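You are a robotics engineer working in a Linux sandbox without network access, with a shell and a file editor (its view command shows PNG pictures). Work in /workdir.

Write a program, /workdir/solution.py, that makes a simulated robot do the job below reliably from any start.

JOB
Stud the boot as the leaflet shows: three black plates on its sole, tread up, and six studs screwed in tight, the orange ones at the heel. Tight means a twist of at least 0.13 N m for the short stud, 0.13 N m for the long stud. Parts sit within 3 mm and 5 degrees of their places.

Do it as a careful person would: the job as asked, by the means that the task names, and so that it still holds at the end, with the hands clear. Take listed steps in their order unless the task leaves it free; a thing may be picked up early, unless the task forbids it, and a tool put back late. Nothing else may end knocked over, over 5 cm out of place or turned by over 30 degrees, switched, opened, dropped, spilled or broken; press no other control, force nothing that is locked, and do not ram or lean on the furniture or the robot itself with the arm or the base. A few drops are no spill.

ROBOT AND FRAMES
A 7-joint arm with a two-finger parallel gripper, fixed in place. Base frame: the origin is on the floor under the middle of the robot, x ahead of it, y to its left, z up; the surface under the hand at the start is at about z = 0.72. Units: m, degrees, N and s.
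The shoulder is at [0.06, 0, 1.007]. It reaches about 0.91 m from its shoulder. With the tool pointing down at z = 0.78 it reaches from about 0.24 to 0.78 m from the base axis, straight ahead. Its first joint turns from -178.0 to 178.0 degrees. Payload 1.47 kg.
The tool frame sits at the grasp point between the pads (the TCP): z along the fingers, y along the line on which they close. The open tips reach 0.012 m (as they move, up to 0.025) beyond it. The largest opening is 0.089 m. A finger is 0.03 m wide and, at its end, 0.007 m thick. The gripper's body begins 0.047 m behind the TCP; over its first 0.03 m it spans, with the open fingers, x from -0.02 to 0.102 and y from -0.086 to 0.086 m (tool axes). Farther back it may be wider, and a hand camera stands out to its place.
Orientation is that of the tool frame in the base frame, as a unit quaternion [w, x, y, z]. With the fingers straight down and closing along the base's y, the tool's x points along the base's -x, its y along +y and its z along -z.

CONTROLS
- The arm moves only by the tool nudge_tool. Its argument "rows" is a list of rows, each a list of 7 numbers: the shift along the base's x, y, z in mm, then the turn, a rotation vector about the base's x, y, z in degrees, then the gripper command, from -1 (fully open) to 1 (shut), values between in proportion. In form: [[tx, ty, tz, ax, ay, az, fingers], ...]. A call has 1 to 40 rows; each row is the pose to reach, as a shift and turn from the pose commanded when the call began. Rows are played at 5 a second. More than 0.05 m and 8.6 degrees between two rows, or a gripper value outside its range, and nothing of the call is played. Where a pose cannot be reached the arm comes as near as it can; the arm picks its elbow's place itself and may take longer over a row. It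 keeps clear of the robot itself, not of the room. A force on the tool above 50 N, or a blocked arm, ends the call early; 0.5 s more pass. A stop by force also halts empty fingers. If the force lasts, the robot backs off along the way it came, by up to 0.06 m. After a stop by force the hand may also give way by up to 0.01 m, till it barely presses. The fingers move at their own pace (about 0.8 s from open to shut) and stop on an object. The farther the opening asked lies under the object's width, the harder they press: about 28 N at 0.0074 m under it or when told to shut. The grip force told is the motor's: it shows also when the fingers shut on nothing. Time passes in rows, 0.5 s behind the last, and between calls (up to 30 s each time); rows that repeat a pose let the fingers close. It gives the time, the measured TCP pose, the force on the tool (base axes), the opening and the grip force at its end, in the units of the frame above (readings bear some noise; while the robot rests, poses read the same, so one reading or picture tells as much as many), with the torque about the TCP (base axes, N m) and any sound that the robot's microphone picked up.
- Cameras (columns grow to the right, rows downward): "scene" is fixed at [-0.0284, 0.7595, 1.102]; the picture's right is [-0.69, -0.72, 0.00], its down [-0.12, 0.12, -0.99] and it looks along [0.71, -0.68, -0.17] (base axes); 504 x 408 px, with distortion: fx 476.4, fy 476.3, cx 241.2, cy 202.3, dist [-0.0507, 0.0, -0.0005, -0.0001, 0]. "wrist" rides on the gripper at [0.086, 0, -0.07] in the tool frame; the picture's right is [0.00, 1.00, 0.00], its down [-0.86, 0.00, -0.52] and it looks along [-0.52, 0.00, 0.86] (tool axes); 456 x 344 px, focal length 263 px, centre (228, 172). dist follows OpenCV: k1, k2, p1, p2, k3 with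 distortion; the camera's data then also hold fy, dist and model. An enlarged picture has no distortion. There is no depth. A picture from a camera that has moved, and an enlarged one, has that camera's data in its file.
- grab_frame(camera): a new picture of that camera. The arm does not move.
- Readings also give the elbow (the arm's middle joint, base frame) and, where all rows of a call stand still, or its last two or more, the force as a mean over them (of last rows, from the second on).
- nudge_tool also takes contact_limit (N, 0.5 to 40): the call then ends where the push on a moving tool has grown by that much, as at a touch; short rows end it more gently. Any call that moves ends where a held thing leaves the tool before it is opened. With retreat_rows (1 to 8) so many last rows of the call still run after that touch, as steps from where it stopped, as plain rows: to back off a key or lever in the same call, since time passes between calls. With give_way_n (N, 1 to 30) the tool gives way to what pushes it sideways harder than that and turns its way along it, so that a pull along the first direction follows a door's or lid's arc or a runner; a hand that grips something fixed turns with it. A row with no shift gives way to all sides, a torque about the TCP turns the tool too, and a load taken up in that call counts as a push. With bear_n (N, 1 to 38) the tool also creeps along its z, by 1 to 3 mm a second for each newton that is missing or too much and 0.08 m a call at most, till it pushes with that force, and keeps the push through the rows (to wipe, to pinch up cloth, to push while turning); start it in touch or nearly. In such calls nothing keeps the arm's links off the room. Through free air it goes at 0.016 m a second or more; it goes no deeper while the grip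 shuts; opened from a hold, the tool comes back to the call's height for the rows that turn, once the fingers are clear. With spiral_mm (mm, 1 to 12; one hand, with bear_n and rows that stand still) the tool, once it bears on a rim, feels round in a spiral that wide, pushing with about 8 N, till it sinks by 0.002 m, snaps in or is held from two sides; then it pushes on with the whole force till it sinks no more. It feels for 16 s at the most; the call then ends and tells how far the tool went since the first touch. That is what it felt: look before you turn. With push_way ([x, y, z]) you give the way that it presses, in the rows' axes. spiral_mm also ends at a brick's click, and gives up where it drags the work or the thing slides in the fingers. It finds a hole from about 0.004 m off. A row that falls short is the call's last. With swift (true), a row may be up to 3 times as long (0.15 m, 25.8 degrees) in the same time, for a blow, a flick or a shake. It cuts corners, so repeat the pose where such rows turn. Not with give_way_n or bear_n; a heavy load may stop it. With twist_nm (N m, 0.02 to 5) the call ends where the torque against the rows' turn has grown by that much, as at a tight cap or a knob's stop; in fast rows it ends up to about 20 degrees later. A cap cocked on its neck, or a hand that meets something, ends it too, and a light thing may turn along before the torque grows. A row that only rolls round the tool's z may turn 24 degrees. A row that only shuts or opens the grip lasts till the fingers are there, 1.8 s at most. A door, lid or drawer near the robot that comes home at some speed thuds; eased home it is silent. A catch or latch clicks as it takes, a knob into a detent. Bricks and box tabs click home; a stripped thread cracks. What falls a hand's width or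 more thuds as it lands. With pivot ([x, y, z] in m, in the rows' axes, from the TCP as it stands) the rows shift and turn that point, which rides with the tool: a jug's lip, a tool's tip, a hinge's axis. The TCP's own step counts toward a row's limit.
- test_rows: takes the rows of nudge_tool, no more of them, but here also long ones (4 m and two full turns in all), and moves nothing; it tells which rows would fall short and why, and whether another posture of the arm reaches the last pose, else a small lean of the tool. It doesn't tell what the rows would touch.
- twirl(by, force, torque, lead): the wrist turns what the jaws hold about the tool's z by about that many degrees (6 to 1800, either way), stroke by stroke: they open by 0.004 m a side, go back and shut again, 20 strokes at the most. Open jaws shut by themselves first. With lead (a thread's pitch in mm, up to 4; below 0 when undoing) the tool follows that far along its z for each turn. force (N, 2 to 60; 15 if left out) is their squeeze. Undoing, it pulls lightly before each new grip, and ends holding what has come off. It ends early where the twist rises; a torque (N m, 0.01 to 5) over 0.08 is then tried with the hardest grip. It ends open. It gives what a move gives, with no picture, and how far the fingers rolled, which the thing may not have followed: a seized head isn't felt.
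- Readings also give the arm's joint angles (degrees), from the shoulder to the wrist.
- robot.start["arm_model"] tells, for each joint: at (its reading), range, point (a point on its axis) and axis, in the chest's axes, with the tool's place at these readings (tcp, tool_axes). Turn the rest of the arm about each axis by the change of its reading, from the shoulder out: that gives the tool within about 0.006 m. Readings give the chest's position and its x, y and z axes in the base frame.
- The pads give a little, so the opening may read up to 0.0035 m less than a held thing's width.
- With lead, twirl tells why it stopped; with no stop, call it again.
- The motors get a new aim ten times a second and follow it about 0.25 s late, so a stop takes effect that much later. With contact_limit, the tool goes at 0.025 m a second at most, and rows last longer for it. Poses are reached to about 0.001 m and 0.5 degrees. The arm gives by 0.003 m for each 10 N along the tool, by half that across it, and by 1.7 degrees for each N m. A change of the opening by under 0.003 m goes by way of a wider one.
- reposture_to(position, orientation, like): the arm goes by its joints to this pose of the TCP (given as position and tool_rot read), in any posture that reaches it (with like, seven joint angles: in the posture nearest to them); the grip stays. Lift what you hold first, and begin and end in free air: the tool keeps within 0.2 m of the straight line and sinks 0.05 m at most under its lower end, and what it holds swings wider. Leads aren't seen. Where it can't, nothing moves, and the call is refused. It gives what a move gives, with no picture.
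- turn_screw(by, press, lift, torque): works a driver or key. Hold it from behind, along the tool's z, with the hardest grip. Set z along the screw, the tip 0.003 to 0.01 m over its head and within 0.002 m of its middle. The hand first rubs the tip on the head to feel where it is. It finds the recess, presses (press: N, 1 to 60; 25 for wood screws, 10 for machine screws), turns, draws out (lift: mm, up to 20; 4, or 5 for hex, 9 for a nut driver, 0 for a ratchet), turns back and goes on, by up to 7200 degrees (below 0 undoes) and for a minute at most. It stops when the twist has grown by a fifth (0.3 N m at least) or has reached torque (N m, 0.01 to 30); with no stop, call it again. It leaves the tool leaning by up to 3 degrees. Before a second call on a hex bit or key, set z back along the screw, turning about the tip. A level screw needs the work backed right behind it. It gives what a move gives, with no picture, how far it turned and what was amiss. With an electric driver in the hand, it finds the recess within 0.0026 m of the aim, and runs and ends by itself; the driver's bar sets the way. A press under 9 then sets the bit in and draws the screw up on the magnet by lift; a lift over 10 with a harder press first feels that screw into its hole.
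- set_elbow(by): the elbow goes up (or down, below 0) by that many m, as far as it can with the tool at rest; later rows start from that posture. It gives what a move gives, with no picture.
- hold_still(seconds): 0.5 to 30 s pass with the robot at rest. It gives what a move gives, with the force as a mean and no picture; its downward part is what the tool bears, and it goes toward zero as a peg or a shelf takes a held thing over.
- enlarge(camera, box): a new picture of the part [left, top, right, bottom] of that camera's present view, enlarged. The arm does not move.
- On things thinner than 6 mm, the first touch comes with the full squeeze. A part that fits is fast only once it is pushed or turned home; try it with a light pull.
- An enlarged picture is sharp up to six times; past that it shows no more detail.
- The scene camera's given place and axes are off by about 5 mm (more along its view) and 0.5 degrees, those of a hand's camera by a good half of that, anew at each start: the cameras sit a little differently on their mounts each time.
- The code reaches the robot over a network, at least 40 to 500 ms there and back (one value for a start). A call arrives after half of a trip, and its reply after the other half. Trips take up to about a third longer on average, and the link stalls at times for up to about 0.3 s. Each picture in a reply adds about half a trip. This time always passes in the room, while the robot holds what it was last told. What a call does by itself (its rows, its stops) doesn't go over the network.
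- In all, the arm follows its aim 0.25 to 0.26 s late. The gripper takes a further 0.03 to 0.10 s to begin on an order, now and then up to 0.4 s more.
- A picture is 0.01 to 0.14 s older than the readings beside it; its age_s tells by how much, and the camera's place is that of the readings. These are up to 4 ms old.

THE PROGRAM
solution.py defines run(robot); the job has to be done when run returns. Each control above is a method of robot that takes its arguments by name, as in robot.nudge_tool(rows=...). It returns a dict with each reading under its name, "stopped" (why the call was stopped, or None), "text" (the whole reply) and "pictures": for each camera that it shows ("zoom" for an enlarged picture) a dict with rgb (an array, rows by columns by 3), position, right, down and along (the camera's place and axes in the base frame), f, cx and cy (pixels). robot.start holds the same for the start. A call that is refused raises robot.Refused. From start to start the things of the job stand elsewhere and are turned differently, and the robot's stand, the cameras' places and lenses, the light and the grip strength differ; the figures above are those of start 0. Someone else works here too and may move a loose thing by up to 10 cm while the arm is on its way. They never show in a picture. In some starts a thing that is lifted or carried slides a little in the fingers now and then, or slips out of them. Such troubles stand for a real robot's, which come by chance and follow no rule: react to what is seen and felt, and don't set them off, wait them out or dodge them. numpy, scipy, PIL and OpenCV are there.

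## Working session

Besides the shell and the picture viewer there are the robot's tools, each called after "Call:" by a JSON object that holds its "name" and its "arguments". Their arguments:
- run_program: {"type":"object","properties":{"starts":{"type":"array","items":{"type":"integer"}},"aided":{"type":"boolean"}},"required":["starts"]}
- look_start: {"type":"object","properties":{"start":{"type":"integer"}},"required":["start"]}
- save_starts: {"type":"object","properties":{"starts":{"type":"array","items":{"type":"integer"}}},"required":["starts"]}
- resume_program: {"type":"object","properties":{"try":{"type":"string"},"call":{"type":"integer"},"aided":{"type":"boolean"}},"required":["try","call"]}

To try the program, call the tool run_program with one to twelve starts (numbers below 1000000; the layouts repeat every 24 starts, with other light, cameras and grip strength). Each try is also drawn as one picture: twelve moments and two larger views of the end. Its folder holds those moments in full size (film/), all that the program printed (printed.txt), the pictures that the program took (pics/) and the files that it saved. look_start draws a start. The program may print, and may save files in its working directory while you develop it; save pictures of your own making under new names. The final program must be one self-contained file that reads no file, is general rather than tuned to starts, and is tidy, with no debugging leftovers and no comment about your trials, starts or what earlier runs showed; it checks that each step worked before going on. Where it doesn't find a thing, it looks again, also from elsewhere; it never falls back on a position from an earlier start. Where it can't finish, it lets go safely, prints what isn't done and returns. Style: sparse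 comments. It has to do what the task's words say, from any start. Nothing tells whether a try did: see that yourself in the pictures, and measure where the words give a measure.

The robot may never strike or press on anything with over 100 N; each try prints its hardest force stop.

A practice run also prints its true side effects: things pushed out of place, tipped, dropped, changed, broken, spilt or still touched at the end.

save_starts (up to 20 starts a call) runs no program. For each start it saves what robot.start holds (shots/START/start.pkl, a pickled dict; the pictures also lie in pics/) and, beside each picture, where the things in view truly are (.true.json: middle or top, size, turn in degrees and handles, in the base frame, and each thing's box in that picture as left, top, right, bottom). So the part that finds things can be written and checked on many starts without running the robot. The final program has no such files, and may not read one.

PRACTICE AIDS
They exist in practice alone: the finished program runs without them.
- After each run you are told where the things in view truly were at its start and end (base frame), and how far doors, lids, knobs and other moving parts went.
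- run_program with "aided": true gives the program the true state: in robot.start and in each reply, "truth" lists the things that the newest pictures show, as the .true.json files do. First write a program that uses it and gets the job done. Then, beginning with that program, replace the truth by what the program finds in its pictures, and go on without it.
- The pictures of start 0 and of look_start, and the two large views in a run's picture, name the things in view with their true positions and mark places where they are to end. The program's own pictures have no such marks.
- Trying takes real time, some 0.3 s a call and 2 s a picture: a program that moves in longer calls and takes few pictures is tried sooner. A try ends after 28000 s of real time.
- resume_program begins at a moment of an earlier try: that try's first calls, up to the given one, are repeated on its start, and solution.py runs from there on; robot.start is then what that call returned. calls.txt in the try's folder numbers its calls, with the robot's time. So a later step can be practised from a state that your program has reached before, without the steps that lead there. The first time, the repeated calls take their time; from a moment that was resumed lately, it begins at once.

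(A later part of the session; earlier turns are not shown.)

```bash
cd /workdir; cat src/d_fit.py src/e_station.py src/f_plan.py
```

```text
EDGE_COST = 0.3


def doubled(normals):
    return np.stack([normals[..., 0] ** 2 - normals[..., 1] ** 2, 2 * normals[..., 0] * normals[..., 1]], -1)


def agreement(view, shape, pose):
    """How much of the model's outline (mm) lies on edges, net of a cost for all of it; and the share that does."""
    _, pixels, normals, lengths = shape.outline(view, pose)
    lengths = lengths * view.shows(pixels) / MM
    across = pixels[:, None] + normals[:, None] * np.array([-1, 0, 1])[:, None] * 0.0002 * view.scale(pose.p)
    match = (view.sample(view.edges(), across) * doubled(normals)[:, None]).sum(-1).max(1)
    return lengths @ (match - EDGE_COST), lengths @ match / max(lengths.sum(), 40)


class Sweep:
    """Scores a model at every shift on a level, from the edges of one picture."""

    BINS = 12

    def __init__(self, view, middle, within, size, step):
        self.view, self.middle, self.step, self.reach = view, middle, step, round(within / step)
        _, points, shows = view.plan(middle, within + size, step)
        field = cv2.GaussianBlur(view.edges(), (0, 0), max(0.5, 0.5 * step * view.scale(middle)))
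        field = view.sample(field, view.pixel(points))
        a = np.arange(self.BINS) * 2 * np.pi / self.BINS
        maps = [cv2.dilate(field @ np.float32([c, s]), np.ones((2, 2))) for c, s in zip(np.cos(a), np.sin(a))]
        maps = (np.array(maps) - EDGE_COST / 2) * shows
        self.count = len(shows)
        self.windows = np.lib.stride_tricks.sliding_window_view(maps, (2 * self.reach + 1,) * 2, (1, 2))

    def scores(self, shape, pose):
        _, pixels, normals, lengths = shape.outline(self.view, pose)
        cells = (self.view.on_level(pixels, self.middle[2]) - self.middle)[:, :2] / self.step
        cells = np.round(cells + 0.5).astype(int) + self.count // 2 - self.reach
        keep = ((cells >= 0) & (cells < self.windows.shape[1])).all(1)
        bins = np.round(np.arctan2(normals[:, 1], normals[:, 0]) / np.pi * self.BINS).astype(int) % self.BINS
        return np.tensordot(lengths[keep].astype(np.float32), self.windows[(bins[keep], *cells[keep].T)], 1)

    def best(self, shape, poses):
        found = []
        for pose in poses:
            scores = self.scores(shape, pose)
            cell = np.unravel_index(scores.argmax(), scores.shape)
            found.append((scores.max(), pose.shifted(np.append(np.subtract(cell, self.reach) * self.step, 0))))
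        return sorted(found, key=lambda f: -f[0])


def refine(view, shape, pose, axes, slack):
    """Draws the model onto the picture's edges. `slack` is the doubt in mm and degrees along and about `axes`."""
    start, x, scale = pose, np.zeros(6), view.scale(pose.p)
    for reach in (1.5, 1.0, 0.7, 0.5, 0.4):
        points, pixels, normals, lengths = shape.outline(view, pose)
        offsets = np.linspace(-1, 1, 25) * max(reach * MM * scale, 1.5)
        across = pixels[:, None] + normals[:, None] * offsets[:, None]
        match = (view.sample(view.edges(), across) * doubled(normals)[:, None]).sum(-1).clip(0)
        pull = match ** 4 * np.exp(-2 * np.linspace(-1, 1, 25) ** 2) + 1e-12
        error = pull @ offsets / pull.sum(1) / scale / MM
        weight = match.max(1) ** 2 * lengths / MM * view.shows(pixels) / (1 + (3 * error / reach) ** 2) / 0.6 ** 2
        world, middle = pose @ points, pose @ shape.middle
        moves = [a * MM + 0 * world for a in axes.T] + [np.radians(np.cross(a, world - middle)) for a in axes.T]
        J = np.stack([((view.pixel(world + m) - pixels) * normals).sum(1) for m in moves], 1) / scale / MM
        prior = 1 / np.square(slack)
        x += np.linalg.solve(J.T * weight @ J + np.diag(prior), J.T @ (weight * error) - prior * x)
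        pose = start.turned(axes @ x[3:], start @ shape.middle).shifted(axes @ x[:3] * MM)
    return pose


def find_in_hand(view, shape, expected, downs):
    """The pose of a held part, or None. It may have slid between the pads in one of the directions `downs`."""
    stud, middle, side = isinstance(shape, Stud), expected @ shape.middle, view.tool.R[:, 1]
    across = unit(np.cross(side, middle - view.camera.p))
    axes = np.stack([across, side, np.cross(across, side)], 1)
    rolled = [expected.turned(expected.R[:, 2] * roll) for roll in ((0, -30, -15, 15) if stud else (0,))]
    depth, spin = (0.05, 5) if stud else (2, 1)

    def score(pose):
        return agreement(view, shape, pose)[0]

    def best_of(tips, shifts, tip_slack):
        starts = [start.turned(side * tip, middle).shifted(across * shift * MM)
                  for start in rolled for tip in tips for shift in shifts]
        slack = [3, 0.3, depth, 0.7, tip_slack, spin]
        fit = max((refine(view, shape, start, axes, slack) for start in sorted(starts, key=score)[-3:]), key=score)
        return fit if stud else refine(view, shape, fit, axes, slack)

    square, tipped = best_of([0], np.arange(-6, 6.1, 0.5), 1.5), best_of(range(-24, 25, 8), range(-10, 11), 6)
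    pose = tipped if score(tipped) > 1.15 * score(square) + 3 else square
    if agreement(view, shape, pose)[1] < 0.5:
        return None
    if stud:
        # A stud is too small to show its distance: a clear shift is a slide downward, a slight one is sideways.
        seen = (pose @ shape.middle - middle) @ across
        way = max((down - side * (down @ side) for down in downs), key=lambda down: seen * down @ across)
        if abs(seen) < 0.0007 or np.sign(seen) * way @ across < 0.3:
            way = view.tool.R[:, 0]
        pose = pose.shifted(seen * (way / (way @ across) - across))
    return pose
NEAREST = 0.24


@dataclass(eq=False)
class Sighting:
    shape: Shape
    pose: Pose
    eye: np.ndarray = None

    @property
    def middle(self):
        return self.pose @ self.shape.middle

    @property
    def tilt(self):
        return angle(self.pose.R[:, 2], Z)


def box_distance(points, boxes):
    """Signed distance from each point to each box."""
    beyond = np.abs(points[..., None, :] - boxes.mean(1)) - np.diff(boxes, axis=1)[:, 0] / 2
    return np.linalg.norm(beyond.clip(0), axis=-1) + beyond.max(-1).clip(max=0)


class Station:
    """What stands on the table, as boxes in the boot's frame."""

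    BOOT = np.array([((-0.052, -0.11, 0.025), (0.052, 0.142, SOLE)),
                     ((-0.042, -0.128, 0.115), (0.038, -0.11, SOLE)),
                     ((-0.03, -0.141, 0.125), (0.026, -0.128, SOLE)),
                     ((-0.059, 0.04, 0.025), (0.059, 0.066, SOLE + 0.002))])
    RINGS = SOCKETS[:, None] + np.array([(-0.006, -0.006, SOLE - RING), (0.006, 0.006, 0)])
    LAST = np.array([((-0.06, -0.126, 0), (0.06, 0.13, 0.025))])
    RISERS = np.array([((x - 0.013, y - 0.025, 0), (x + 0.013, y + 0.025, RISER))
                       for x, y in ((-0.075, 0.24), (0.005, 0.2445), (0.085, 0.238))])
    LEAFLET = np.array([((0.15 + 0.4 * z, 0.02, z), (0.4, 0.56, z + 0.04)) for z in np.arange(0, 0.27, 0.04)])
    ROOM = np.array([((-0.4, -1.2, 0), (0.5, -0.465, 0.065)),
                     ((0.34, -1.2, 0), (0.6, 0.6, 1.2)),
                     ((0.17, -1.2, 0.6), (0.6, 0.6, 1.2))])

    def __init__(self, boot):
        self.boot, self.parts = boot, []
        self.block = boot @ Pose(BLOCK.place + MAT * Z, np.eye(3))

    def box_of(self, shape, pose):
        points = (self.boot.inv() @ pose) @ shape.hull
        return np.array([points.min(0), points.max(0)])

    def floors(self):
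        return np.array([((-0.42, -1.2, -0.1), (0.5, 0.6, 0)), ((*-BOARD, 0), (*BOARD, MAT)),
                         self.box_of(BLOCK, self.block), *self.LAST, *self.RISERS])

    def obstacles(self, but=None):
        parts = [self.box_of(part.shape, part.pose) for part in self.parts if part is not but]
        fixed = self.floors(), self.BOOT, self.RINGS, self.LEAFLET, self.ROOM
        return np.concatenate([*fixed, np.reshape(parts, (-1, 2, 3))])

    def follow(self, block):
        """The block is fixed to the board, so everything on the board has moved as the block has."""
        motion = block @ self.block.inv()
        self.boot, self.block = motion @ self.boot, block
        for part in self.parts:
            part.pose = motion @ part.pose

    def holes(self):
        return self.block @ np.c_[BLOCK.holes, np.full(6, BLOCK.top)]

    def seat(self, plate):
        return self.boot @ Pose(plate.place + SOLE * Z, np.eye(3))

    def level(self, height):
        return self.boot.p[2] + height

    def bears(self, shape, pose, level):
        """Whether a part with this pose would rest on that level, and not in something or in the air."""
        points = (self.boot.inv() @ pose) @ shape.hull
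        if level > self.level(SOLE - 0.01):
            return box_distance(points.mean(0) * [1, 1, 0] + SOLE * Z, self.BOOT).min() < MM
        if isinstance(shape, Stud) and abs(level - self.level(BLOCK_TOP - SHANK)) < MM:
            return pose.R[2, 2] > 0.95 and np.linalg.norm(self.holes() - pose.p, axis=1).min() < 0.003
        gap = box_distance(points, self.floors()).min()
        return -0.002 < gap < (0.001 if isinstance(shape, Stud) else RISER - MAT + MM)

    def levels(self, shape, near):
        if near[2] > self.level(SOLE - 0.05):
            return self.level(np.array([SOLE, PLATE_TOP]))
        return self.level(np.array([0, MAT, BLOCK_TOP, BLOCK_TOP - SHANK if isinstance(shape, Stud) else RISER]))


def orange_share(view, shape, pose):
    body = shape.hull[shape.hull[:, 2] > 0] * [0.6, 0.6, 0.9]
    pixels = view.pixel(pose @ body)
    red, green, _ = view.sample(view.rgb, pixels).T
    shown = view.shows(pixels)
    return ((red > 1.55 * green + 5) & shown).sum() / max(shown.sum(), 1)


def match_resting(view, station, shapes, sweep, earlier, propped):
    """The part that fits the picture best, lying freely or propped on something: score, share and sighting."""
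    near, guesses, best = sweep.middle, [], (0, 0, None)
    for shape in shapes:
        for group in shape.rests(propped):
            for score, pose in sweep.best(shape, [Pose(near - R @ shape.middle, R) for R in group])[:2]:
                if not isinstance(shape, Stud) or shape.orange == (orange_share(view, shape, pose) > 0.4):
                    guesses.append((score, shape, pose))
    for _, shape, guess in sorted(guesses, key=lambda g: -g[0])[:6 if propped else 4]:
        for level in station.levels(shape, near):
            pose = guess
            for tilt_slack in (6, 6, 2) if propped else (0.5,):
                height = (shape.resting(near, pose.R, level) @ shape.middle)[2]
                pose = shape.resting(view.on_level(view.pixel(pose @ shape.middle), height), pose.R, level)
                pose = refine(view, shape, pose, np.eye(3), [2, 2, 0.1, tilt_slack, tilt_slack, 6])
            score, share = agreement(view, shape, pose)
            if share < (0.6 if propped else 0.55) or score < 30 or not station.bears(shape, pose, level):
                continue
            if earlier is not None and earlier.eye is not None:
                off_ray = np.cross(pose @ shape.middle - earlier.eye, unit(earlier.middle - earlier.eye))
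                score -= 3 * min(np.linalg.norm(off_ray) / MM, 6)
            if score > best[0]:
                best = score, share, Sighting(shape, pose, view.camera.p)
    return best


def identify(view, station, shapes, near, within, earlier=None):
    """The part that rests near a point, or None. An earlier sighting helps to tell on which level."""
    size = max(np.linalg.norm(shape.hull - shape.middle, axis=1).max() for shape in shapes)
    sweep = Sweep(view, near, within, 1.3 * size, 0.0005 if size < 0.02 else 0.001)
    score, share, seen = match_resting(view, station, shapes, sweep, earlier, False)
    if share < 0.7:
        better, _, propped = match_resting(view, station, shapes, sweep, earlier, True)
        if better > 1.15 * score + 4:
            return propped
    return seen


def peaks(strength, points, apart, least):
    tops = np.argwhere((strength >= cv2.dilate(strength, np.ones((apart, apart)))) & (strength > least))
    return [points[i, j] for i, j in sorted(tops, key=lambda top: -strength[tuple(top)])]


def open_ground(view, station, height):
    """A plan of the table in the boot's axes, and where nothing hides it."""
    view.hide(station.boot, station.BOOT + [[-0.004], [0.004]])
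    rgb, points, shows = view.plan(view.on_level(view.centre, station.level(height)), 0.34, 0.002, station.boot.R)
    beyond = np.concatenate([station.LEAFLET[:1], station.ROOM[:2]])
    local = station.boot.inv() @ points
    return rgb, points, shows & (box_distance(local, beyond).min(-1) > 0) & (points[..., 0] > NEAREST)


def stud_spots(view, station):
    """Places that differ from their surroundings on all four sides."""
    rgb, points, shows = open_ground(view, station, MAT + 0.008)
    image = np.log(rgb + 25)
    differences = []
    for axis in (0, 1):
        around = median_filter(image, size=np.roll([11, 1, 1], axis))
        differences += [np.linalg.norm(image - np.roll(around, shift, axis), axis=2) for shift in (-13, 13)]
    odd = np.minimum(np.min(differences, 0), 0.5) * cv2.erode(shows.astype(np.uint8), np.ones((3, 3)))
    return peaks(cv2.GaussianBlur(odd.astype(np.float32), (0, 0), 2.5) * shows, points, 9, 0.1)


def plate_spots(view, station):
    """Places as wide as a plate that are darker than what lies round them."""
    rgb, points, shows = open_ground(view, station, RISER + 0.004)
    shows &= box_distance(station.boot.inv() @ points, station.LAST)[..., 0] > 0.004
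    light = np.log(rgb.max(2) + 10)
    around = cv2.morphologyEx(light, cv2.MORPH_CLOSE, cv2.getStructuringElement(cv2.MORPH_ELLIPSE, (29, 29)))
    return peaks(cv2.GaussianBlur((around - light).clip(max=1) * shows, (0, 0), 7) * shows, points, 21, 0.12)
class Chain:
    """The arm's kinematics, for one posture or a stack of them."""

    def __init__(self, start):
        model, chest = start["arm_model"], Pose(np.array(start["chest position"]), np.transpose(start["chest axes"]))
        self.at, self.limits = np.array(model["at"]), np.array(model["range"])
        self.points, self.axes = chest @ model["point"], unit(model["axis"]) @ chest.R.T
        self.tool = chest @ Pose(np.array(model["tcp"]), np.transpose(model["tool_axes"]))
        self.cross = np.cross(np.eye(3), self.axes[:, None])

    def forward(self, q):
        """The tool's pose, and a point on each joint's axis with its direction."""
        a = np.radians(q - self.at)[..., None, None]
        turns = np.eye(3) + np.sin(a) * self.cross + (1 - np.cos(a)) * (self.cross @ self.cross)
        link, points, axes = Pose(np.zeros(3), np.eye(3)), [], []
        for Q, point, axis in zip(np.moveaxis(turns, -3, 0), self.points, self.axes):
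            link = link @ Pose(point - Q @ point, Q)
            points.append(link @ point)
            axes.append(link.R @ axis)
        return link @ self.tool, np.stack(points, -2), np.stack(axes, -2)

    def converge(self, q, goal, steps, moving=1.0):
        """Damped least squares toward the goal; returns the posture and whether it got there."""
        for _ in range(steps):
            tool, points, axes = self.forward(q)
            error = np.concatenate([goal.p - tool.p, 0.3 * np.radians(turn_of(goal.R @ tool.inv().R))], -1)
            JT = np.concatenate([np.cross(axes, tool.p[..., None, :] - points), 0.3 * axes], -1) * np.c_[moving]
            gram = np.swapaxes(JT, -1, -2) @ JT + 1e-4 * np.eye(6)
            dq = np.degrees(JT @ np.linalg.solve(gram, error[..., None]))[..., 0]
            q = q + dq / np.maximum(1, np.abs(dq).max(-1, keepdims=True) / 20)
        return q, np.abs(error).max(-1) < 0.0005

    def postures(self, goals):
        """For each goal the easiest posture with the elbow up, and its strain."""
        wrists = goals @ (-0.25 * Z)
        best, least = np.zeros((len(wrists), 7)), np.full(len(wrists), np.inf)
        for roll, bend in ((0, 80), (80, 60), (-80, 60), (0, -40)):
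            q = np.tile([0.0, 10, 0, 90, roll, bend, 0], (len(wrists), 1))
            q[:, 0] = bearing(wrists - self.points[0])
            q[:, 6] = bearing((self.forward(q)[0].inv().R @ goals.R)[..., 0])
            q, there = self.converge(q, goals, 20, [1, 1, 0, 1, 1, 1, 1])
            q = wrap(q)
            strain = np.where(there, self.strain(q), np.inf)
            best[strain < least] = q[strain < least]
            least = np.minimum(strain, least)
        return best, least

    def strain(self, q):
        """Grows near a straight elbow, a straight wrist or a joint's end; infinite where the arm shouldn't be."""
        spare = np.minimum(q - self.limits[:, 0], self.limits[:, 1] - q).min(-1)
        room = np.stack([q[..., 3] - 34, np.abs(q[..., 5]) - 14, 140 - q[..., 5], 152 - q[..., 3], spare - 4], -1)
        strain = np.square((1 - room / 18).clip(0)).sum(-1) + 0.3 * (q[..., 5] < 0) + np.abs(q[..., 4]) / 300
        return np.where(room.min(-1) > 0, strain, np.inf)


def separation(frames, boxes, obstacles):
    """For each frame, how far its boxes at least stay from the obstacles."""
    own = np.swapaxes(frames.R, 1, 2)
    fixed = np.broadcast_to(np.eye(3), own.shape)
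    axes = np.concatenate([fixed, own, unit(np.cross(fixed[:, :, None], own[:, None]).reshape(-1, 9, 3))], 1)
    axes, local = axes.astype(np.float32), (axes @ frames.R).astype(np.float32)
    middles, halves = (np.float32(v.T) for v in (obstacles.mean(1), np.diff(obstacles, axis=1)[:, 0] / 2))
    offset, reach = axes @ middles - axes @ np.float32(frames.p[..., None]), np.abs(axes) @ halves
    least = np.full(len(axes), np.inf)
    for low, high in np.float32(boxes):
        gaps = np.abs(offset - local @ (high + low)[:, None] / 2) - reach - np.abs(local) @ (high - low)[:, None] / 2
        least = np.minimum(least, gaps.max(1).min(1))
    return least


@dataclass(eq=False)
class Approach:
    """A way in to a pose: the posture to start from, and the poses from there to the goal."""

    posture: np.ndarray
    standoff: Pose
    above: Pose
    goal: Pose

    def shifted(self, by):
        return Approach(self.posture, *(pose.shifted(by) for pose in (self.standoff, self.above, self.goal)))


class Planner:
    EXITS = ((0, 8, 0), (-6, 6, 0), (6, 6, 0), (0, 14, -14), (0, 18, 0), (-10, 18, -8), (10, 18, -8), (0, 32, -14))

    def __init__(self, chain, station):
        self.chain, self.station, self.failed = chain, station, []

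    def clearance(self, q, tools, boxes, obstacles):
        to_boot, points = self.station.boot.inv(), self.chain.forward(q)[1]
        forearm = points[:, 5, None] + np.linspace(0, 0.8, 6)[:, None] * (points[:, 3] - points[:, 5])[:, None]
        arm = box_distance(to_boot @ forearm, obstacles).min((1, 2)) - 0.06
        return np.minimum(arm, separation(to_boot @ tools, boxes, obstacles))

    def ranked(self, tools, costs, boxes, obstacles, margin, now, most=150):
        """The reachable ones of these poses, best first, as (index, posture, cost)."""
        for pose in self.failed:
            alike = (np.linalg.norm(tools.p - pose.p, axis=1) < 0.015) & ((tools.R * pose.R).sum((1, 2)) > 2.9)
            costs = costs + 3 * alike
        order = np.argsort(costs)[:np.isfinite(costs).sum()]
        if len(order):
            order = order[separation(self.station.boot.inv() @ tools[order], boxes, obstacles) > margin][:most]
        if not len(order):
            return []
        q, strain = self.chain.postures(tools[order])
        far = np.abs(q - now).max(1)
        total = costs[order] + 2 * strain + far / 400 + np.clip(far / 3 - 1.5, 0, 1)
        total[self.clearance(q, tools[order], boxes, obstacles) <= margin] = np.inf
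        return [(order[k], q[k], total[k]) for k in np.argsort(total) if np.isfinite(total[k])]

    def approach(self, goal, posture, boxes, obstacles, distance):
        """A clear, straight way down to the goal from free air, or None."""
        above, best = goal.shifted(0.012 * Z), (0.009, None)
        away = unit((goal.p - self.station.boot.p) * [1, 1, 0])
        for way in (Z, -goal.R[:, 2], Z + 0.5 * away, Z - 0.5 * heading(bearing(goal.p))):
            path = above.shifted(np.linspace(0, distance - 0.012, 6)[:, None] * unit(way))
            q, postures = posture, []
            for k in range(6):
                q, there = self.chain.converge(q, path[k], 4)
                postures.append(q)
            if there and np.isfinite(self.chain.strain(np.array(postures))).all():
                room = self.clearance(np.array(postures), path, boxes, obstacles)
                if room.min() > 0.0005 and room[-1] > best[0] + 0.001:
                    best = room[-1], Approach(q, path[-1], above, goal)
                if best[0] > 0.015:
                    break
        return best[1]

    def route(self, start, end, boxes):
        """Postures to pass through so that the arm clears everything on its way, or None."""
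        obstacles = self.station.obstacles()

        def room(q):
            return self.clearance(q, self.chain.forward(q)[0], boxes, obstacles)

        def clear(a, b):
            q = np.linspace(a, b, 3 + int(np.abs(b - a) @ [2, 2, 1, 1.5, 0.7, 0.7, 0.3] / 2))
            p = self.chain.forward(q)[0].p
            stray = np.linalg.norm(p - np.linspace(p[0], p[-1], len(p)), axis=1).max()
            gaps = room(q)
            from_ends = np.minimum(*(np.linalg.norm(p - p[k], axis=1) * 0.15 + gaps[k] - 0.003 for k in (0, -1)))
            return (stray < 0.17 and p[:, 2].min() > p[[0, -1], 2].min() - 0.04
                    and (gaps > np.minimum(from_ends, 0.02)).all())

        def exits(q):
            near = q + np.array([[swing, -rise, 0, -fold, 0, 0, 0] for swing, rise, fold in self.EXITS])
            return [stop for stop, gap in zip(near, room(near)) if gap > 0.025 and clear(q, stop)]

        def length(legs):
            return np.linalg.norm(np.diff(self.chain.forward(np.array(legs))[0].p, axis=0), axis=1).sum() + 0.1 * len(legs)

        if clear(start, end):
            return [end]
        out, back = exits(start), exits(end)
        middles = [(start + end) / 2 - [0, rise, 0, 0, 0, 0, 0] for rise in (10, 20, 35, 50)]
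        options = [[stop] for stop in out + back + middles] + [[a, b] for a in out for b in back]
        options += [[a, middle, b] for a in out[:3] for middle in middles[1:] for b in back[:3]]
        for legs in sorted(([start, *stops, end] for stops in options), key=length):
            if all(map(clear, legs, legs[1:])):
                return legs[1:]
        return None
```

```bash
cd /workdir; cat src/g_grips.py src/h_arm.py src/z_dev.py; cat dev/x5.py dev/build.py dev/log.sh dev/lib.py dev/t10.py
```

```text
def pad_places(shape):
    """Where pads can press: closing directions, width, middle, half size of the contact patch, and a rating."""
    if isinstance(shape, Slab):
        return [([axis], 2 * half, shape.middle, (0.011, 0.003), rating)
                for axis, half, rating in ((Y, shape.half[1], 1.0), (X, shape.half[0], 0.7)) if half < 0.042]
    return [(heading([0, 60, 120]), 2 * HEX_FLAT, HEX_HEIGHT / 2 * Z, (0.004, 0.0036), 1.0),
            (heading([30, 90, 150]), 2.31 * HEX_FLAT, HEX_HEIGHT / 2 * Z, (0, 0.0036), 0.7),
            ([Z], shape.top + SHANK, shape.middle, (0, 0.001), 0.45)]


def grips_for(part):
    """Yields sets of grips from above: width, the part's poses in the tool frame, their hold, their direction."""
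    up = part.pose.R[2]
    for closings, width, middle, patch, rating in pad_places(part.shape):
        axes, patches = [], []
        for closing in closings:
            upright = X if closing[2] else Z
            spread = np.array([a * patch[0] * np.cross(closing, upright) + b * patch[1] * upright
                               for a, b in itertools.product(np.linspace(-1, 1, 5), repeat=2)])
            for z in turn(np.outer(np.arange(0, 360, 5), closing)) @ -upright:
                if z @ up < -0.55 and abs(closing @ up) < 0.45:
                    axes += [[np.cross(y, z), y, z] for y in (closing, -closing)]
                    patches += [spread, spread]
        if not axes:
            continue
        places = np.array([[x * MM, 0, tip_reach(width) - depth * MM]
                           for x in range(-14, 15, 2) for depth in np.arange(-3.5, 8)])
        direction, place = np.indices((len(axes), len(places))).reshape(2, -1)
        x, _, z = np.moveaxis(places[place, None] + (patches @ np.swapaxes(axes, 1, 2))[direction], -1, 0)
        hold = np.minimum((0.015 - np.abs(x)) / 0.002, np.sqrt((tip_reach(width) - z).clip(0) / 0.004))
        hold = hold.clip(0, 1).mean(1)
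        hold = np.sqrt(hold) if isinstance(part.shape, Slab) else hold
        direction, place, hold = (v[hold > 0.35] for v in (direction, place, hold))
        R = np.array(axes)[direction]
        yield width, Pose(places[place] - R @ middle, R), rating * hold.clip(max=0.8), direction


def slant(grip):
    """The angle between the part's z and the way back up the fingers, positive toward the camera."""
    return np.degrees(np.arctan2(grip.R[..., 0, 2], -grip.R[..., 2, 2]))


def lowest(points, lean):
    """The height of the lowest of these tool-frame points when the hand leans so."""
    a = np.radians(lean)[..., None]
    return (points[..., 0] * np.sin(a) - points[..., 2] * np.cos(a)).min(-1)


def finger_height(width, lean):
    return lowest(corners(hand_boxes(width)[0]), lean)


def ready_to_screw(grip, slack=0.0):
    """Whether a stud sits square in the middle of the fingertips, gripped across its flats."""
    proud = grip.p[..., 2] - tip_reach(2 * HEX_FLAT)
    return ((np.abs(grip.p[..., 0]) < 0.0003 + slack * MM) & (np.abs(slant(grip)) < 0.5 + 2 * slack)
            & (proud > (0.7 - slack) * MM) & (proud < (2.3 + 3.2 * slack) * MM)
            & (np.abs(wrap(6 * bearing(grip.R[..., 1, :]))) < 6 + 60 * slack))


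def into_hole(grip, width, steepest=74):
    """Standing a stud in a hole: the hand's lean, the height of the stud's origin over the rim, and a cost."""
    lean = np.clip(slant(grip), -35, steepest)
    left = np.radians(np.abs(slant(grip) - lean))
    height = np.maximum(HEX_FLAT * np.sin(left) + 0.0002,
                        lowest(grip.p[..., None, :], lean) - finger_height(width, lean) + 0.0008)
    depth = SHANK * np.cos(left) - height
    possible = (depth > 0.0018) & (np.abs(grip.R[..., 1, 2]) < 0.1)
    return lean, height, np.where(possible, (SHANK - depth) / 0.003 + np.abs(lean) / 150, np.inf)


def onto_ground(shape, grip, width):
    """Laying a part down: the hand's lean, the TCP's height over the ground, and a cost."""
    rest = shape.lying * np.sign(slant(grip))
    lean = np.where(np.abs(grip.R[..., 1, 2]) > 0.9, 0.0, np.clip(slant(grip) - rest, -40, 55))
    left = np.abs(np.degrees(np.arccos(lowest(grip.R[..., None, :, 2], lean).clip(-1, 1))) - shape.lying)
    part = lowest(grip.p[..., None, :] + shape.hull[::3] @ grip.inv().R, lean)
    height = -np.minimum(part - 0.0003, finger_height(width, lean) - 0.001)
    return lean, height, (height + part) / 0.003 + left / 15 + np.abs(lean) / 60


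def short_of_sole(grip, width):
    """How far a plate is still above the sole when the fingertips can go no lower."""
    return (lowest(grip.p[..., None, :], slant(grip)) - finger_height(width, slant(grip)) + 0.0008).clip(0)


def outlook(shape, grips, width):
    """The cost of what has to follow each grip."""
    if isinstance(shape, Slab):
        short = short_of_sole(grips, width)
        return np.where(short < 0.003, np.abs(grips.p[:, 0]) / 0.03 + np.abs(short - 0.0022) / 0.003, np.inf)
    return np.min([np.where(ready_to_screw(grips), 0, np.inf), 5 + into_hole(grips, width)[2],
                   10 + onto_ground(shape, grips, width)[2]], 0)


@dataclass(eq=False)
class Grasp:
    """How to take a part: its pose in the tool frame, its width, the fingers' play and the way in."""

    shape: Shape
    grip: Pose
    width: float
    play: float = 0.0
    way: Approach = None
    cost: float = 0.0
    setbacks: int = 0

    def boxes(self):
        """The hand with the part in it."""
        points = self.grip @ self.shape.hull
        return np.concatenate([hand_boxes(self.width), [[points.min(0), points.max(0)]]])


def plan_grasp(planner, part, now):
    """The best way to take a part, or None."""
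    options, sets = [], list(grips_for(part))
    for play, doubt, penalty in ((0.0045, 0.0015, 0), (0.002, 0, 2.5)):
        obstacles = planner.station.obstacles(but=part) + doubt * np.array([[-1, -1, 0], [1, 1, 0]])
        close = obstacles[box_distance(planner.station.boot.inv() @ part.middle, obstacles) < 0.07]
        for width, grips, hold, direction in sets:
            tools, boxes = part.pose @ grips.inv(), hand_boxes(width, min(play, (FULL_OPEN - width) / 2))
            costs = outlook(part.shape, grips, width) + penalty + 5 * (0.8 - hold) + 4 * (1 + tools.R[:, 2, 2])
            costs[separation(planner.station.boot.inv() @ tools, boxes[:2], close) < 0.0009] = np.inf
            order = np.argsort(costs)
            best = order[np.unique(direction[order], return_index=True)[1]]
            options += [(cost, Grasp(part.shape, grips[best[k]], width, play, None, cost), q, boxes, obstacles)
                        for k, q, cost in planner.ranked(tools[best], costs[best], boxes, obstacles, 0.0008, now)]
    for _, grasp, q, boxes, obstacles in sorted(options, key=lambda option: option[0])[:40]:
        grasp.way = planner.approach(part.pose @ grasp.grip.inv(), q, boxes, obstacles, 0.05)
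        if grasp.way and (isinstance(part.shape, Stud) or plan_seat(planner, grasp, q, part)):
            return grasp
    return None


def plan_release(planner, grasp, tools, costs, now, but=None, distance=0.04):
    """The best way in to one of these poses, with room to open the fingers there."""
    boxes, obstacles = hand_boxes(grasp.width, min(0.003, (FULL_OPEN - grasp.width) / 2)), planner.station.obstacles(but)
    for k, q, _ in planner.ranked(tools, costs, boxes, obstacles, 0.0002, now)[:12]:
        way = planner.approach(tools[k], q, boxes, obstacles, distance)
        if way:
            return way
    return None


def plan_seat(planner, grasp, now, but=None):
    seat = planner.station.seat(grasp.shape).shifted(short_of_sole(grasp.grip, grasp.width) * Z)
    tools = stacked([twin @ grasp.grip.inv() for twin in grasp.shape.twins(seat)])
    return plan_release(planner, grasp, tools, np.zeros(len(tools.p)), now, but)


def plan_socket(planner, grasp, socket, now):
    R = hand(bearing(socket) + np.array([0, -30, 30, -60, 60]))
    tools = Pose(socket + SHANK * Z - R @ grasp.grip.p, R)
    return plan_release(planner, grasp, tools, np.arange(5.0), now, distance=0.03)


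def free_room(station, spots):
    """How far each spot lies from the nearest loose part."""
    return np.min([np.linalg.norm(spots - part.middle, axis=-1) for part in station.parts] + [1 + 0 * spots[..., 0]], 0)


def plan_hole(planner, grasp, now):
    hole, yaw = np.indices((len(HOLES), 24)).reshape(2, -1)
    holes = planner.station.holes()[hole]
    costs = 10 * np.hypot(*holes.T[:2]) + np.where(free_room(planner.station, holes) > 0.027, 0, np.inf)
    for steepest in (74, 70, 66):
        lean, height, cost = into_hole(grasp.grip, grasp.width, steepest)
        if np.isfinite(cost):
            R = hand(15.0 * yaw, lean)
            axis = R @ grasp.grip.R[:, 2]
            origins = holes + axis * ((height / axis[:, 2] + SHANK) / 2)[:, None] * [1, 1, 0] + height * Z
            way = plan_release(planner, grasp, Pose(origins - R @ grasp.grip.p, R), costs, now)
            if way:
                return way
    return None


def plan_ground(planner, grasp, here, now):
    """A way to lay a part down in the open, on the robot's side of the boot."""
    station = planner.station
    lean, height, _ = onto_ground(grasp.shape, grasp.grip, grasp.width)
    spots = station.boot @ np.array([[-0.21, y, 0] for y in np.arange(-0.32, 0.33, 0.08)])
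    spot, yaw = np.indices((len(spots), 24)).reshape(2, -1)
    R, spots = hand(15.0 * yaw, lean), spots[spot]
    tools = Pose(spots - (R @ (grasp.grip @ grasp.shape.middle)) * [1, 1, 0] + height * Z, R)
    inward = -(R @ grasp.grip.R[:, 2] * unit(spots * [1, 1, 0])).sum(1)
    costs = 5 * np.linalg.norm(spots - here, axis=1) + inward + np.where(free_room(station, spots) > 0.075, 0, np.inf)
    return plan_release(planner, grasp, tools, costs, now)
class Arm:
    """The robot's controls. Rows are relative to the commanded pose, so that pose is kept as `aim`."""

    def __init__(self, robot):
        self.robot, self.opening = robot, FULL_OPEN
        self.read(robot.start)
        self.aim, picture = self.tool, robot.start["pictures"]["wrist"]
        u, _, v = np.linalg.svd(np.stack([picture[k] for k in ("right", "down", "along")], 1))
        self.eye = self.tool.inv() @ Pose(np.array(picture["position"]), u @ v)
        self.wide = View(picture, self.tool, self.width, self.eye)

    def read(self, reply):
        self.tool = Pose(np.array(reply["position"]), Rotation.from_quat(np.roll(reply["tool_rot"], -1)).as_matrix())
        self.q, self.width = np.array(reply["joint angles"]), reply["gripper_width"]
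        self.twist, self.stopped = reply["moment"][2], reply["stopped"] or ""
        note(self, reply)  # DEV

    def play(self, rows, **options):
        fingers = 1 - 2 * float(self.opening) / FULL_OPEN
        self.read(self.robot.nudge_tool(rows=[[*map(float, row), fingers] for row in rows], **options))

    def move(self, goal, step=0.015, rest=2, **limits):
        """Goes straight to a pose; returns whether it got there unhindered."""
        row = np.r_[(goal.p - self.aim.p) / MM, turn_of(goal.R @ self.aim.R.T)]
        distance, degrees = self.aim.gap(goal)
        count = int(np.clip(np.ceil(max(distance / step, degrees / 6)), 1, 36))
        self.play([row * min(k / count, 1) for k in range(1, count + rest + 1)], **limits)
        there = not self.stopped and self.tool.gap(goal)[0] < 0.005
        self.aim = goal if there else self.tool
        return there

    def shift(self, by, **options):
        return self.move(self.aim.shifted(by), **options)

    def settle(self, goal, **limits):
        """Goes to a pose and works off the error that friction in the joints leaves."""
        there = self.move(goal, **limits)
        for _ in range(3):
            distance, degrees = self.tool.gap(goal)
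            if not there or (distance < 0.0006 and degrees < 0.5):
                break
            there = self.move(self.aim.turned(0.6 * turn_of(goal.R @ self.tool.R.T))
                              .shifted(0.6 * (goal.p - self.tool.p)), rest=1, **limits)
        log("   settle", ((self.tool.p - goal.p) / MM).round(1), round(self.tool.gap(goal)[1], 2))  # DEV
        return there

    def feel_round(self, push):
        """Bears down and feels in a spiral for the way in."""
        self.play(np.zeros((3, 6)), bear_n=push, spiral_mm=2.5, push_way=[0, 0, -1])
        self.aim = self.tool

    def grip(self, opening):
        self.opening = min(opening, FULL_OPEN)
        self.move(self.aim)

    def reposture(self, pose, like):
        """Goes by the joints; returns whether the robot found a way."""
        quaternion = np.roll(Rotation.from_matrix(pose.R).as_quat(), 1)
        try:
            self.read(self.robot.reposture_to(position=pose.p.tolist(), orientation=quaternion.tolist(),
                                              like=like.tolist()))
        except self.robot.Refused:
            log("   REFUSED", self.q.round(), like.round())  # DEV
            self.stopped = ""
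            return False
        self.aim = self.tool if self.stopped else pose
        if np.abs(self.q - like).max() > 10: log("   posture off", like.round(), self.q)  # DEV
        return not self.stopped

    def twirl(self, **options):
        """Turns what the fingers hold; returns how far they rolled."""
        reply = self.robot.twirl(**options)
        self.read(reply)
        log("   twirl", options["by"], [self.reply.get(k) for k in ("fingers rolled", "strokes", "position", "moment", "gripper_width")])  # DEV
        self.aim, self.opening = self.tool, self.width
        return reply["fingers rolled"]

    def look(self, point=None, radius=0.0):
        """A picture of everything, or an enlarged one of what lies round a point."""
        if point is None:
            picture = self.robot.grab_frame(camera="wrist")["pictures"]["wrist"]
        else:
            wide = self.wide
            wide.camera = self.tool @ self.eye
            size = wide.size * np.clip(2 * radius * wide.scale(point) / wide.size[1], 1 / 6, 1)
            corner = np.clip(wide.pixel(point) - size / 2, 0, wide.size - size)
            box = np.r_[corner, corner + size].round().astype(int).tolist()
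            picture = self.robot.enlarge(camera="wrist", box=box)["pictures"]["zoom"]
        view = View(picture, self.tool, self.width, self.eye)
        dump(view, picture, self)  # DEV
        return view

    def viewing(self, point, R, distance, slope=(0.0, -0.16)):
        """Tool poses with axes R from which the camera sees a point at this distance and slope off its axis."""
        return Pose(point - R @ (self.eye @ (distance * unit([*slope, 1]))), R)
import pickle as _pk, time as _tm
_T0 = _tm.time(); _N = [0]; _ARM = [None]
np.set_printoptions(precision=4, suppress=True, linewidth=200, legacy="1.25")
def log(*a):
    with open("log.txt", "a") as f: _print(f"[{_ARM[0].reply['time_s'] if _ARM[0] else 0:6.0f} #{_N[0]}]", *a, file=f)
_print = print
def print(*a):
    log(*a); _print(*a, flush=True)
def rel(job, p): return ((job.station.boot.inv() @ p) / MM).round(1)
def dump(view, picture, arm):
    _ARM[0] = arm; _N[0] += 1
    pic = dict(picture); pic["rgb"] = cv2.imencode(".png", picture["rgb"])[1]
    _pk.dump(dict(pic=pic, p=arm.tool.p, R=arm.tool.R, w=arm.width, eye=(arm.eye.p, arm.eye.R), truth=arm.reply.get("truth")), open(f"v{_N[0]:03d}.pkl", "wb"))
def note(arm, reply):
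    arm.reply = reply; _ARM[0] = arm
    if arm.stopped: log("   stopped:", arm.stopped[:70].replace("the force on the tool changed by as much as was ask", "TOUCH"), reply.get("ft_force"))
    odd = [l for l in reply["text"].splitlines() if l.split(":")[0] not in _KNOWN and not l.startswith("stopped")]
    if odd: log("   sound/odd:", odd)
    if reply["time_s"] > _CAP[0]: raise SystemExit("dev time cap")
_CAP = [3300]
_KNOWN = {"joints allow a turn about the tool's z of", "time_s", "position", "tool_rot", "ft_force", "mean force", "moment", "gripper_width", "grip_force", "joint angles", "elbow", "chest position", "chest axes", "stopped", "fingers rolled", "strokes", ""}
def yaw(arm, socket):
    arm.robot.grab_frame(camera="wrist"); r = arm.robot.hold_still(seconds=0.5)
    return [t["yaw"] for t in r["truth"] if np.linalg.norm(np.array(t.get("centre", [0,0,0]))[:2] - socket[:2]) < 0.005]
def wrench(self, steps):
    arm, twists, widths = self.arm, [], []
    idle = arm.twist()
    arm.grip(0); widths.append(arm.width)
    for step in steps:
        arm.move(arm.aim.turned(-step * Z), rest=1)
        twists.append(arm.twist() - idle); widths.append(arm.width)
        if arm.width > 2 * HEX_FLAT + 0.0012: break
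    f = arm.reply["grip_force"]
    arm.grip(0.026)
    log("   probe", round(idle, 3), np.round(twists, 3), (np.array(widths) / MM).round(1), f, round(bearing(arm.tool.R[:, 0]), 1))
def tighten(self, shape, socket):
    arm, height = self.arm, SHANK - MM
    log("   probe begin", round(bearing(arm.tool.R[:, 0]), 1), yaw(arm, socket))
    for stage in range(8):
        rolled = arm.twirl(by=640, lead=PITCH, torque=0.2); snug = "torque" in arm.stopped
        seen = self.stud_height(shape, socket)
        height = height - rolled / 360 * PITCH * MM if seen is None else seen
        arm.settle(Pose(socket + (max(height, 0.001) + 0.0045 + tip_reach(2 * HEX_FLAT)) * Z, hand(bearing(arm.tool.R[:, 0]))), contact_limit=5)
        if snug: break
    log("   probe snug", round(bearing(arm.tool.R[:, 0]), 1), yaw(arm, socket))
    for k in range(4):
        tips = (0.0055, 0.0055, 0.0033, 0.0033)[k] if len(self.fitted) == 1 else 0.0033
        arm.settle(Pose(socket + (tips + tip_reach(2 * HEX_FLAT)) * Z, hand(bearing(arm.tool.R[:, 0]) + (9 if k else 0))), contact_limit=5)
        wrench(self, (7, 3, 2, 2, 2, 2, 3, 3, 4, 4, 4) if k == 0 else (2, 2, 2, 2, 3, 3, 3, 3)); log("   probe yaw", tips, yaw(arm, socket))
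    for k in range(2):
        arm.settle(Pose(socket + (0.0045 + tip_reach(2 * HEX_FLAT)) * Z, hand(bearing(arm.tool.R[:, 0]) + (0 if k else 9))), contact_limit=5)
        arm.twirl(by=60, lead=PITCH, torque=0.3); log("   probe twirl", arm.stopped[:20], yaw(arm, socket))
    return True
Job.tighten = tighten
def work(self):
    self.do(self.find_station, lambda: self.calibrated, 6)
    k = 0 if self.station.boot.p[1] < 0.1 else 1
    self.do(lambda: self.fit_plate(PLATES[k]), lambda: PLATES[k] in self.fitted)
    for index in (2 * k, 2 * k + 1):
        self.do(lambda: self.fit_stud(index), lambda: index in self.fitted)
Job.work = work
import glob,sys,re
final='final' in sys.argv
parts=[open(f).read().rstrip('\n') for f in sorted(glob.glob('/workdir/src/[a-y]_*.py'))]
s='\n\n\n'.join(parts)+'\n'
if final: s=''.join(l for l in s.splitlines(True) if not l.rstrip().endswith('# DEV'))
else:
    s+='\n\n'+open('/workdir/src/z_dev.py').read()
    for f in sys.argv[1:]: s+='\n\n'+open(f).read()
open('/workdir/solution.py','w').write(s); compile(s,'s','exec'); print(len(s.splitlines()),'lines')
#!/bin/bash
sed -e "s/stopped: stopped in row \([0-9]*\): the force on the tool changed by as much as was asked; the commanded pose now lies on the row's line, as far along as the tool got/TOUCH row \1/" -e "s/{'by.*'position'/ pos/" -e "s/'ft_force.*'fingers rolled'/rolled/" -e 's/array(//g' -e 's/  */ /g' $(ls $1/log.txt 2>/dev/null || echo $1/printed.txt) | cut -c1-170
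import glob,pickle,time,sys,os
for f in sorted(glob.glob('/workdir/src/[a-y]_*.py')): exec(compile(open(f).read(),f,'exec'))
np.set_printoptions(precision=4, suppress=True, linewidth=200,legacy='1.25')
log=print
def load(f,mount=np.zeros(6),w=None):
    d=pickle.load(open(f,'rb'))
    if d['pic']['rgb'].ndim<3: d['pic']['rgb']=cv2.imdecode(d['pic']['rgb'],1)
    if 'mount' in d and not np.any(mount): mount=d['mount']
    tool=Pose(d['p'],d['R']); pic=d['pic']
    u,_,vv=np.linalg.svd(np.stack([pic[k] for k in ("right","down","along")],1)); told=Pose(np.array(pic['position']),u@vv)
    eye=Pose(*d['eye']) if 'eye' in d else tool.inv()@told@Pose(mount[:3],turn(mount[3:]))
    v=View(pic,tool,w or d['w'] or 0.089,eye); v.truth=d.get('truth'); v.told=told; v.d=d; return v
def show(ims,n=4,f='/workdir/pics/a.png'):
    ims=[np.clip(i,0,255).astype(np.uint8) for i in ims]; ims=[np.dstack([i]*3) if i.ndim==2 else i for i in ims]
    h=max(i.shape[0] for i in ims); w=max(i.shape[1] for i in ims)
    ims=[cv2.copyMakeBorder(i,0,h-i.shape[0],0,w-i.shape[1],0) for i in ims]
    while len(ims)%n: ims.append(ims[0]*0)
    cv2.imwrite(f,np.vstack([np.hstack(ims[i:i+n]) for i in range(0,len(ims),n)])[...,::-1])
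def draw(v,shape,pose,col=(0,255,0),im=None,k=2):
    if im is None: im=cv2.resize(v.rgb.astype(np.uint8),None,fx=k,fy=k,interpolation=cv2.INTER_CUBIC)
    _,px,_,_=shape.outline(v,pose); sh=v.shows(px)
    for p,s in zip(px,sh): cv2.circle(im,tuple(np.round((p+0.5)*k-0.5).astype(int).tolist()),1,col if s else (255,0,0),-1)
    return im
def crop(v,im,P,r=0.02,k=2,size=300):
    c=(v.pixel(P)+0.5)*k; h=r*v.scale(P)*k
    M=np.array([[size/2/h,0,size/2-c[0]*size/2/h],[0,size/2/h,size/2-c[1]*size/2/h]])
    return cv2.warpAffine(im,M,(size,size))
def label(im,t):
    for i,l in enumerate(t.split('\n')): cv2.putText(im,l,(3,14+14*i),0,0.45,(200,0,200),1)
    return im
import re
def runlog(d):
    return open(d+'/log.txt').read() if os.path.exists(d+'/log.txt') else open(d+'/printed.txt').read()
def bootof(d):
    m=re.search(r'#(\d+)\] boot \[([^\]]*)\] (\S+)',runlog(d)); return Pose(np.array(m[2].split(),float),turn(float(m[3])*Z))
exec(open('/workdir/dev/lib.py').read())
# python t10.py kind(stud|plate) mode(found|none) stride runs...
kind,mode,stride=sys.argv[1:4]; k=0; ims=[]; rows=[]
for d in sys.argv[4:]:
    boot=bootof(d); st=Station(boot); seen=set()
    for n,near,res in re.findall(r'#(\d+)\]\s+inspect \[([^\]]*)\] (.*)',runlog(d)):
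        near=np.array(near.split(),float)
        if (res=='None')!=(mode=='none'): continue
        if mode=='none':
            if near[2]!={'stud':19,'plate':25}[kind] or tuple((near/15).round()) in seen: continue
            seen.add(tuple((near/15).round()))
        elif kind not in res: continue
        k+=1
        if k%int(stride): continue
        v=load(f'{d}/v{int(n):03d}.pkl'); P=boot@(near*MM); shapes=(LONG,SHORT) if kind=='stud' else PLATES
        t0=time.time(); size=max(np.linalg.norm(s.hull-s.middle,axis=1).max() for s in shapes)
        sw=Sweep(v,P,0.018 if kind=='stud' else 0.025,1.3*size,0.0005 if size<0.02 else 0.001)
        a=match_resting(v,st,shapes,sw,None,False); b=match_resting(v,st,shapes,sw,None,True)
        T=[(np.linalg.norm(np.array(t['centre'])-P),t['name'],t['tilt']) for t in v.truth or [] if t['name'].endswith(kind)]
        T=min(T) if T else (9,'',0); f=lambda r:f"{r[0]:.0f} {r[1]:.2f} {r[2].shape.name[:5]} t{r[2].tilt:.0f}" if r[2] else '-'
        wins=b[0]>1.15*a[0]+4; rows.append((a[0],a[1],b[0],b[1]))
        if (wins or (mode=='none' and (a[2] or T[0]<0.02))):
            print(d[5:],n,near,'|',f(a),'|',f(b),'| true',f'{T[0]/MM:.0f}mm',T[1:],f'{time.time()-t0:.1f}s',flush=True)
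            r=b if wins else a
            if r[2]: ims.append(label(crop(v,draw(v,r[2].shape,r[2].pose),r[2].middle,size*1.4,2,200),f'{d[-2:]} {n}'))
rows=np.array(rows); print(len(rows),'share pct',np.percentile(rows[:,1],[0,5,25,50,100]).round(2),'ratio',np.percentile(rows[:,2]/(rows[:,0]+1e-9),[50,90,100]).round(2) if mode!='none' else '')
if ims: show(ims[:28],7,f'/workdir/pics/{kind}_{mode}.png')
```

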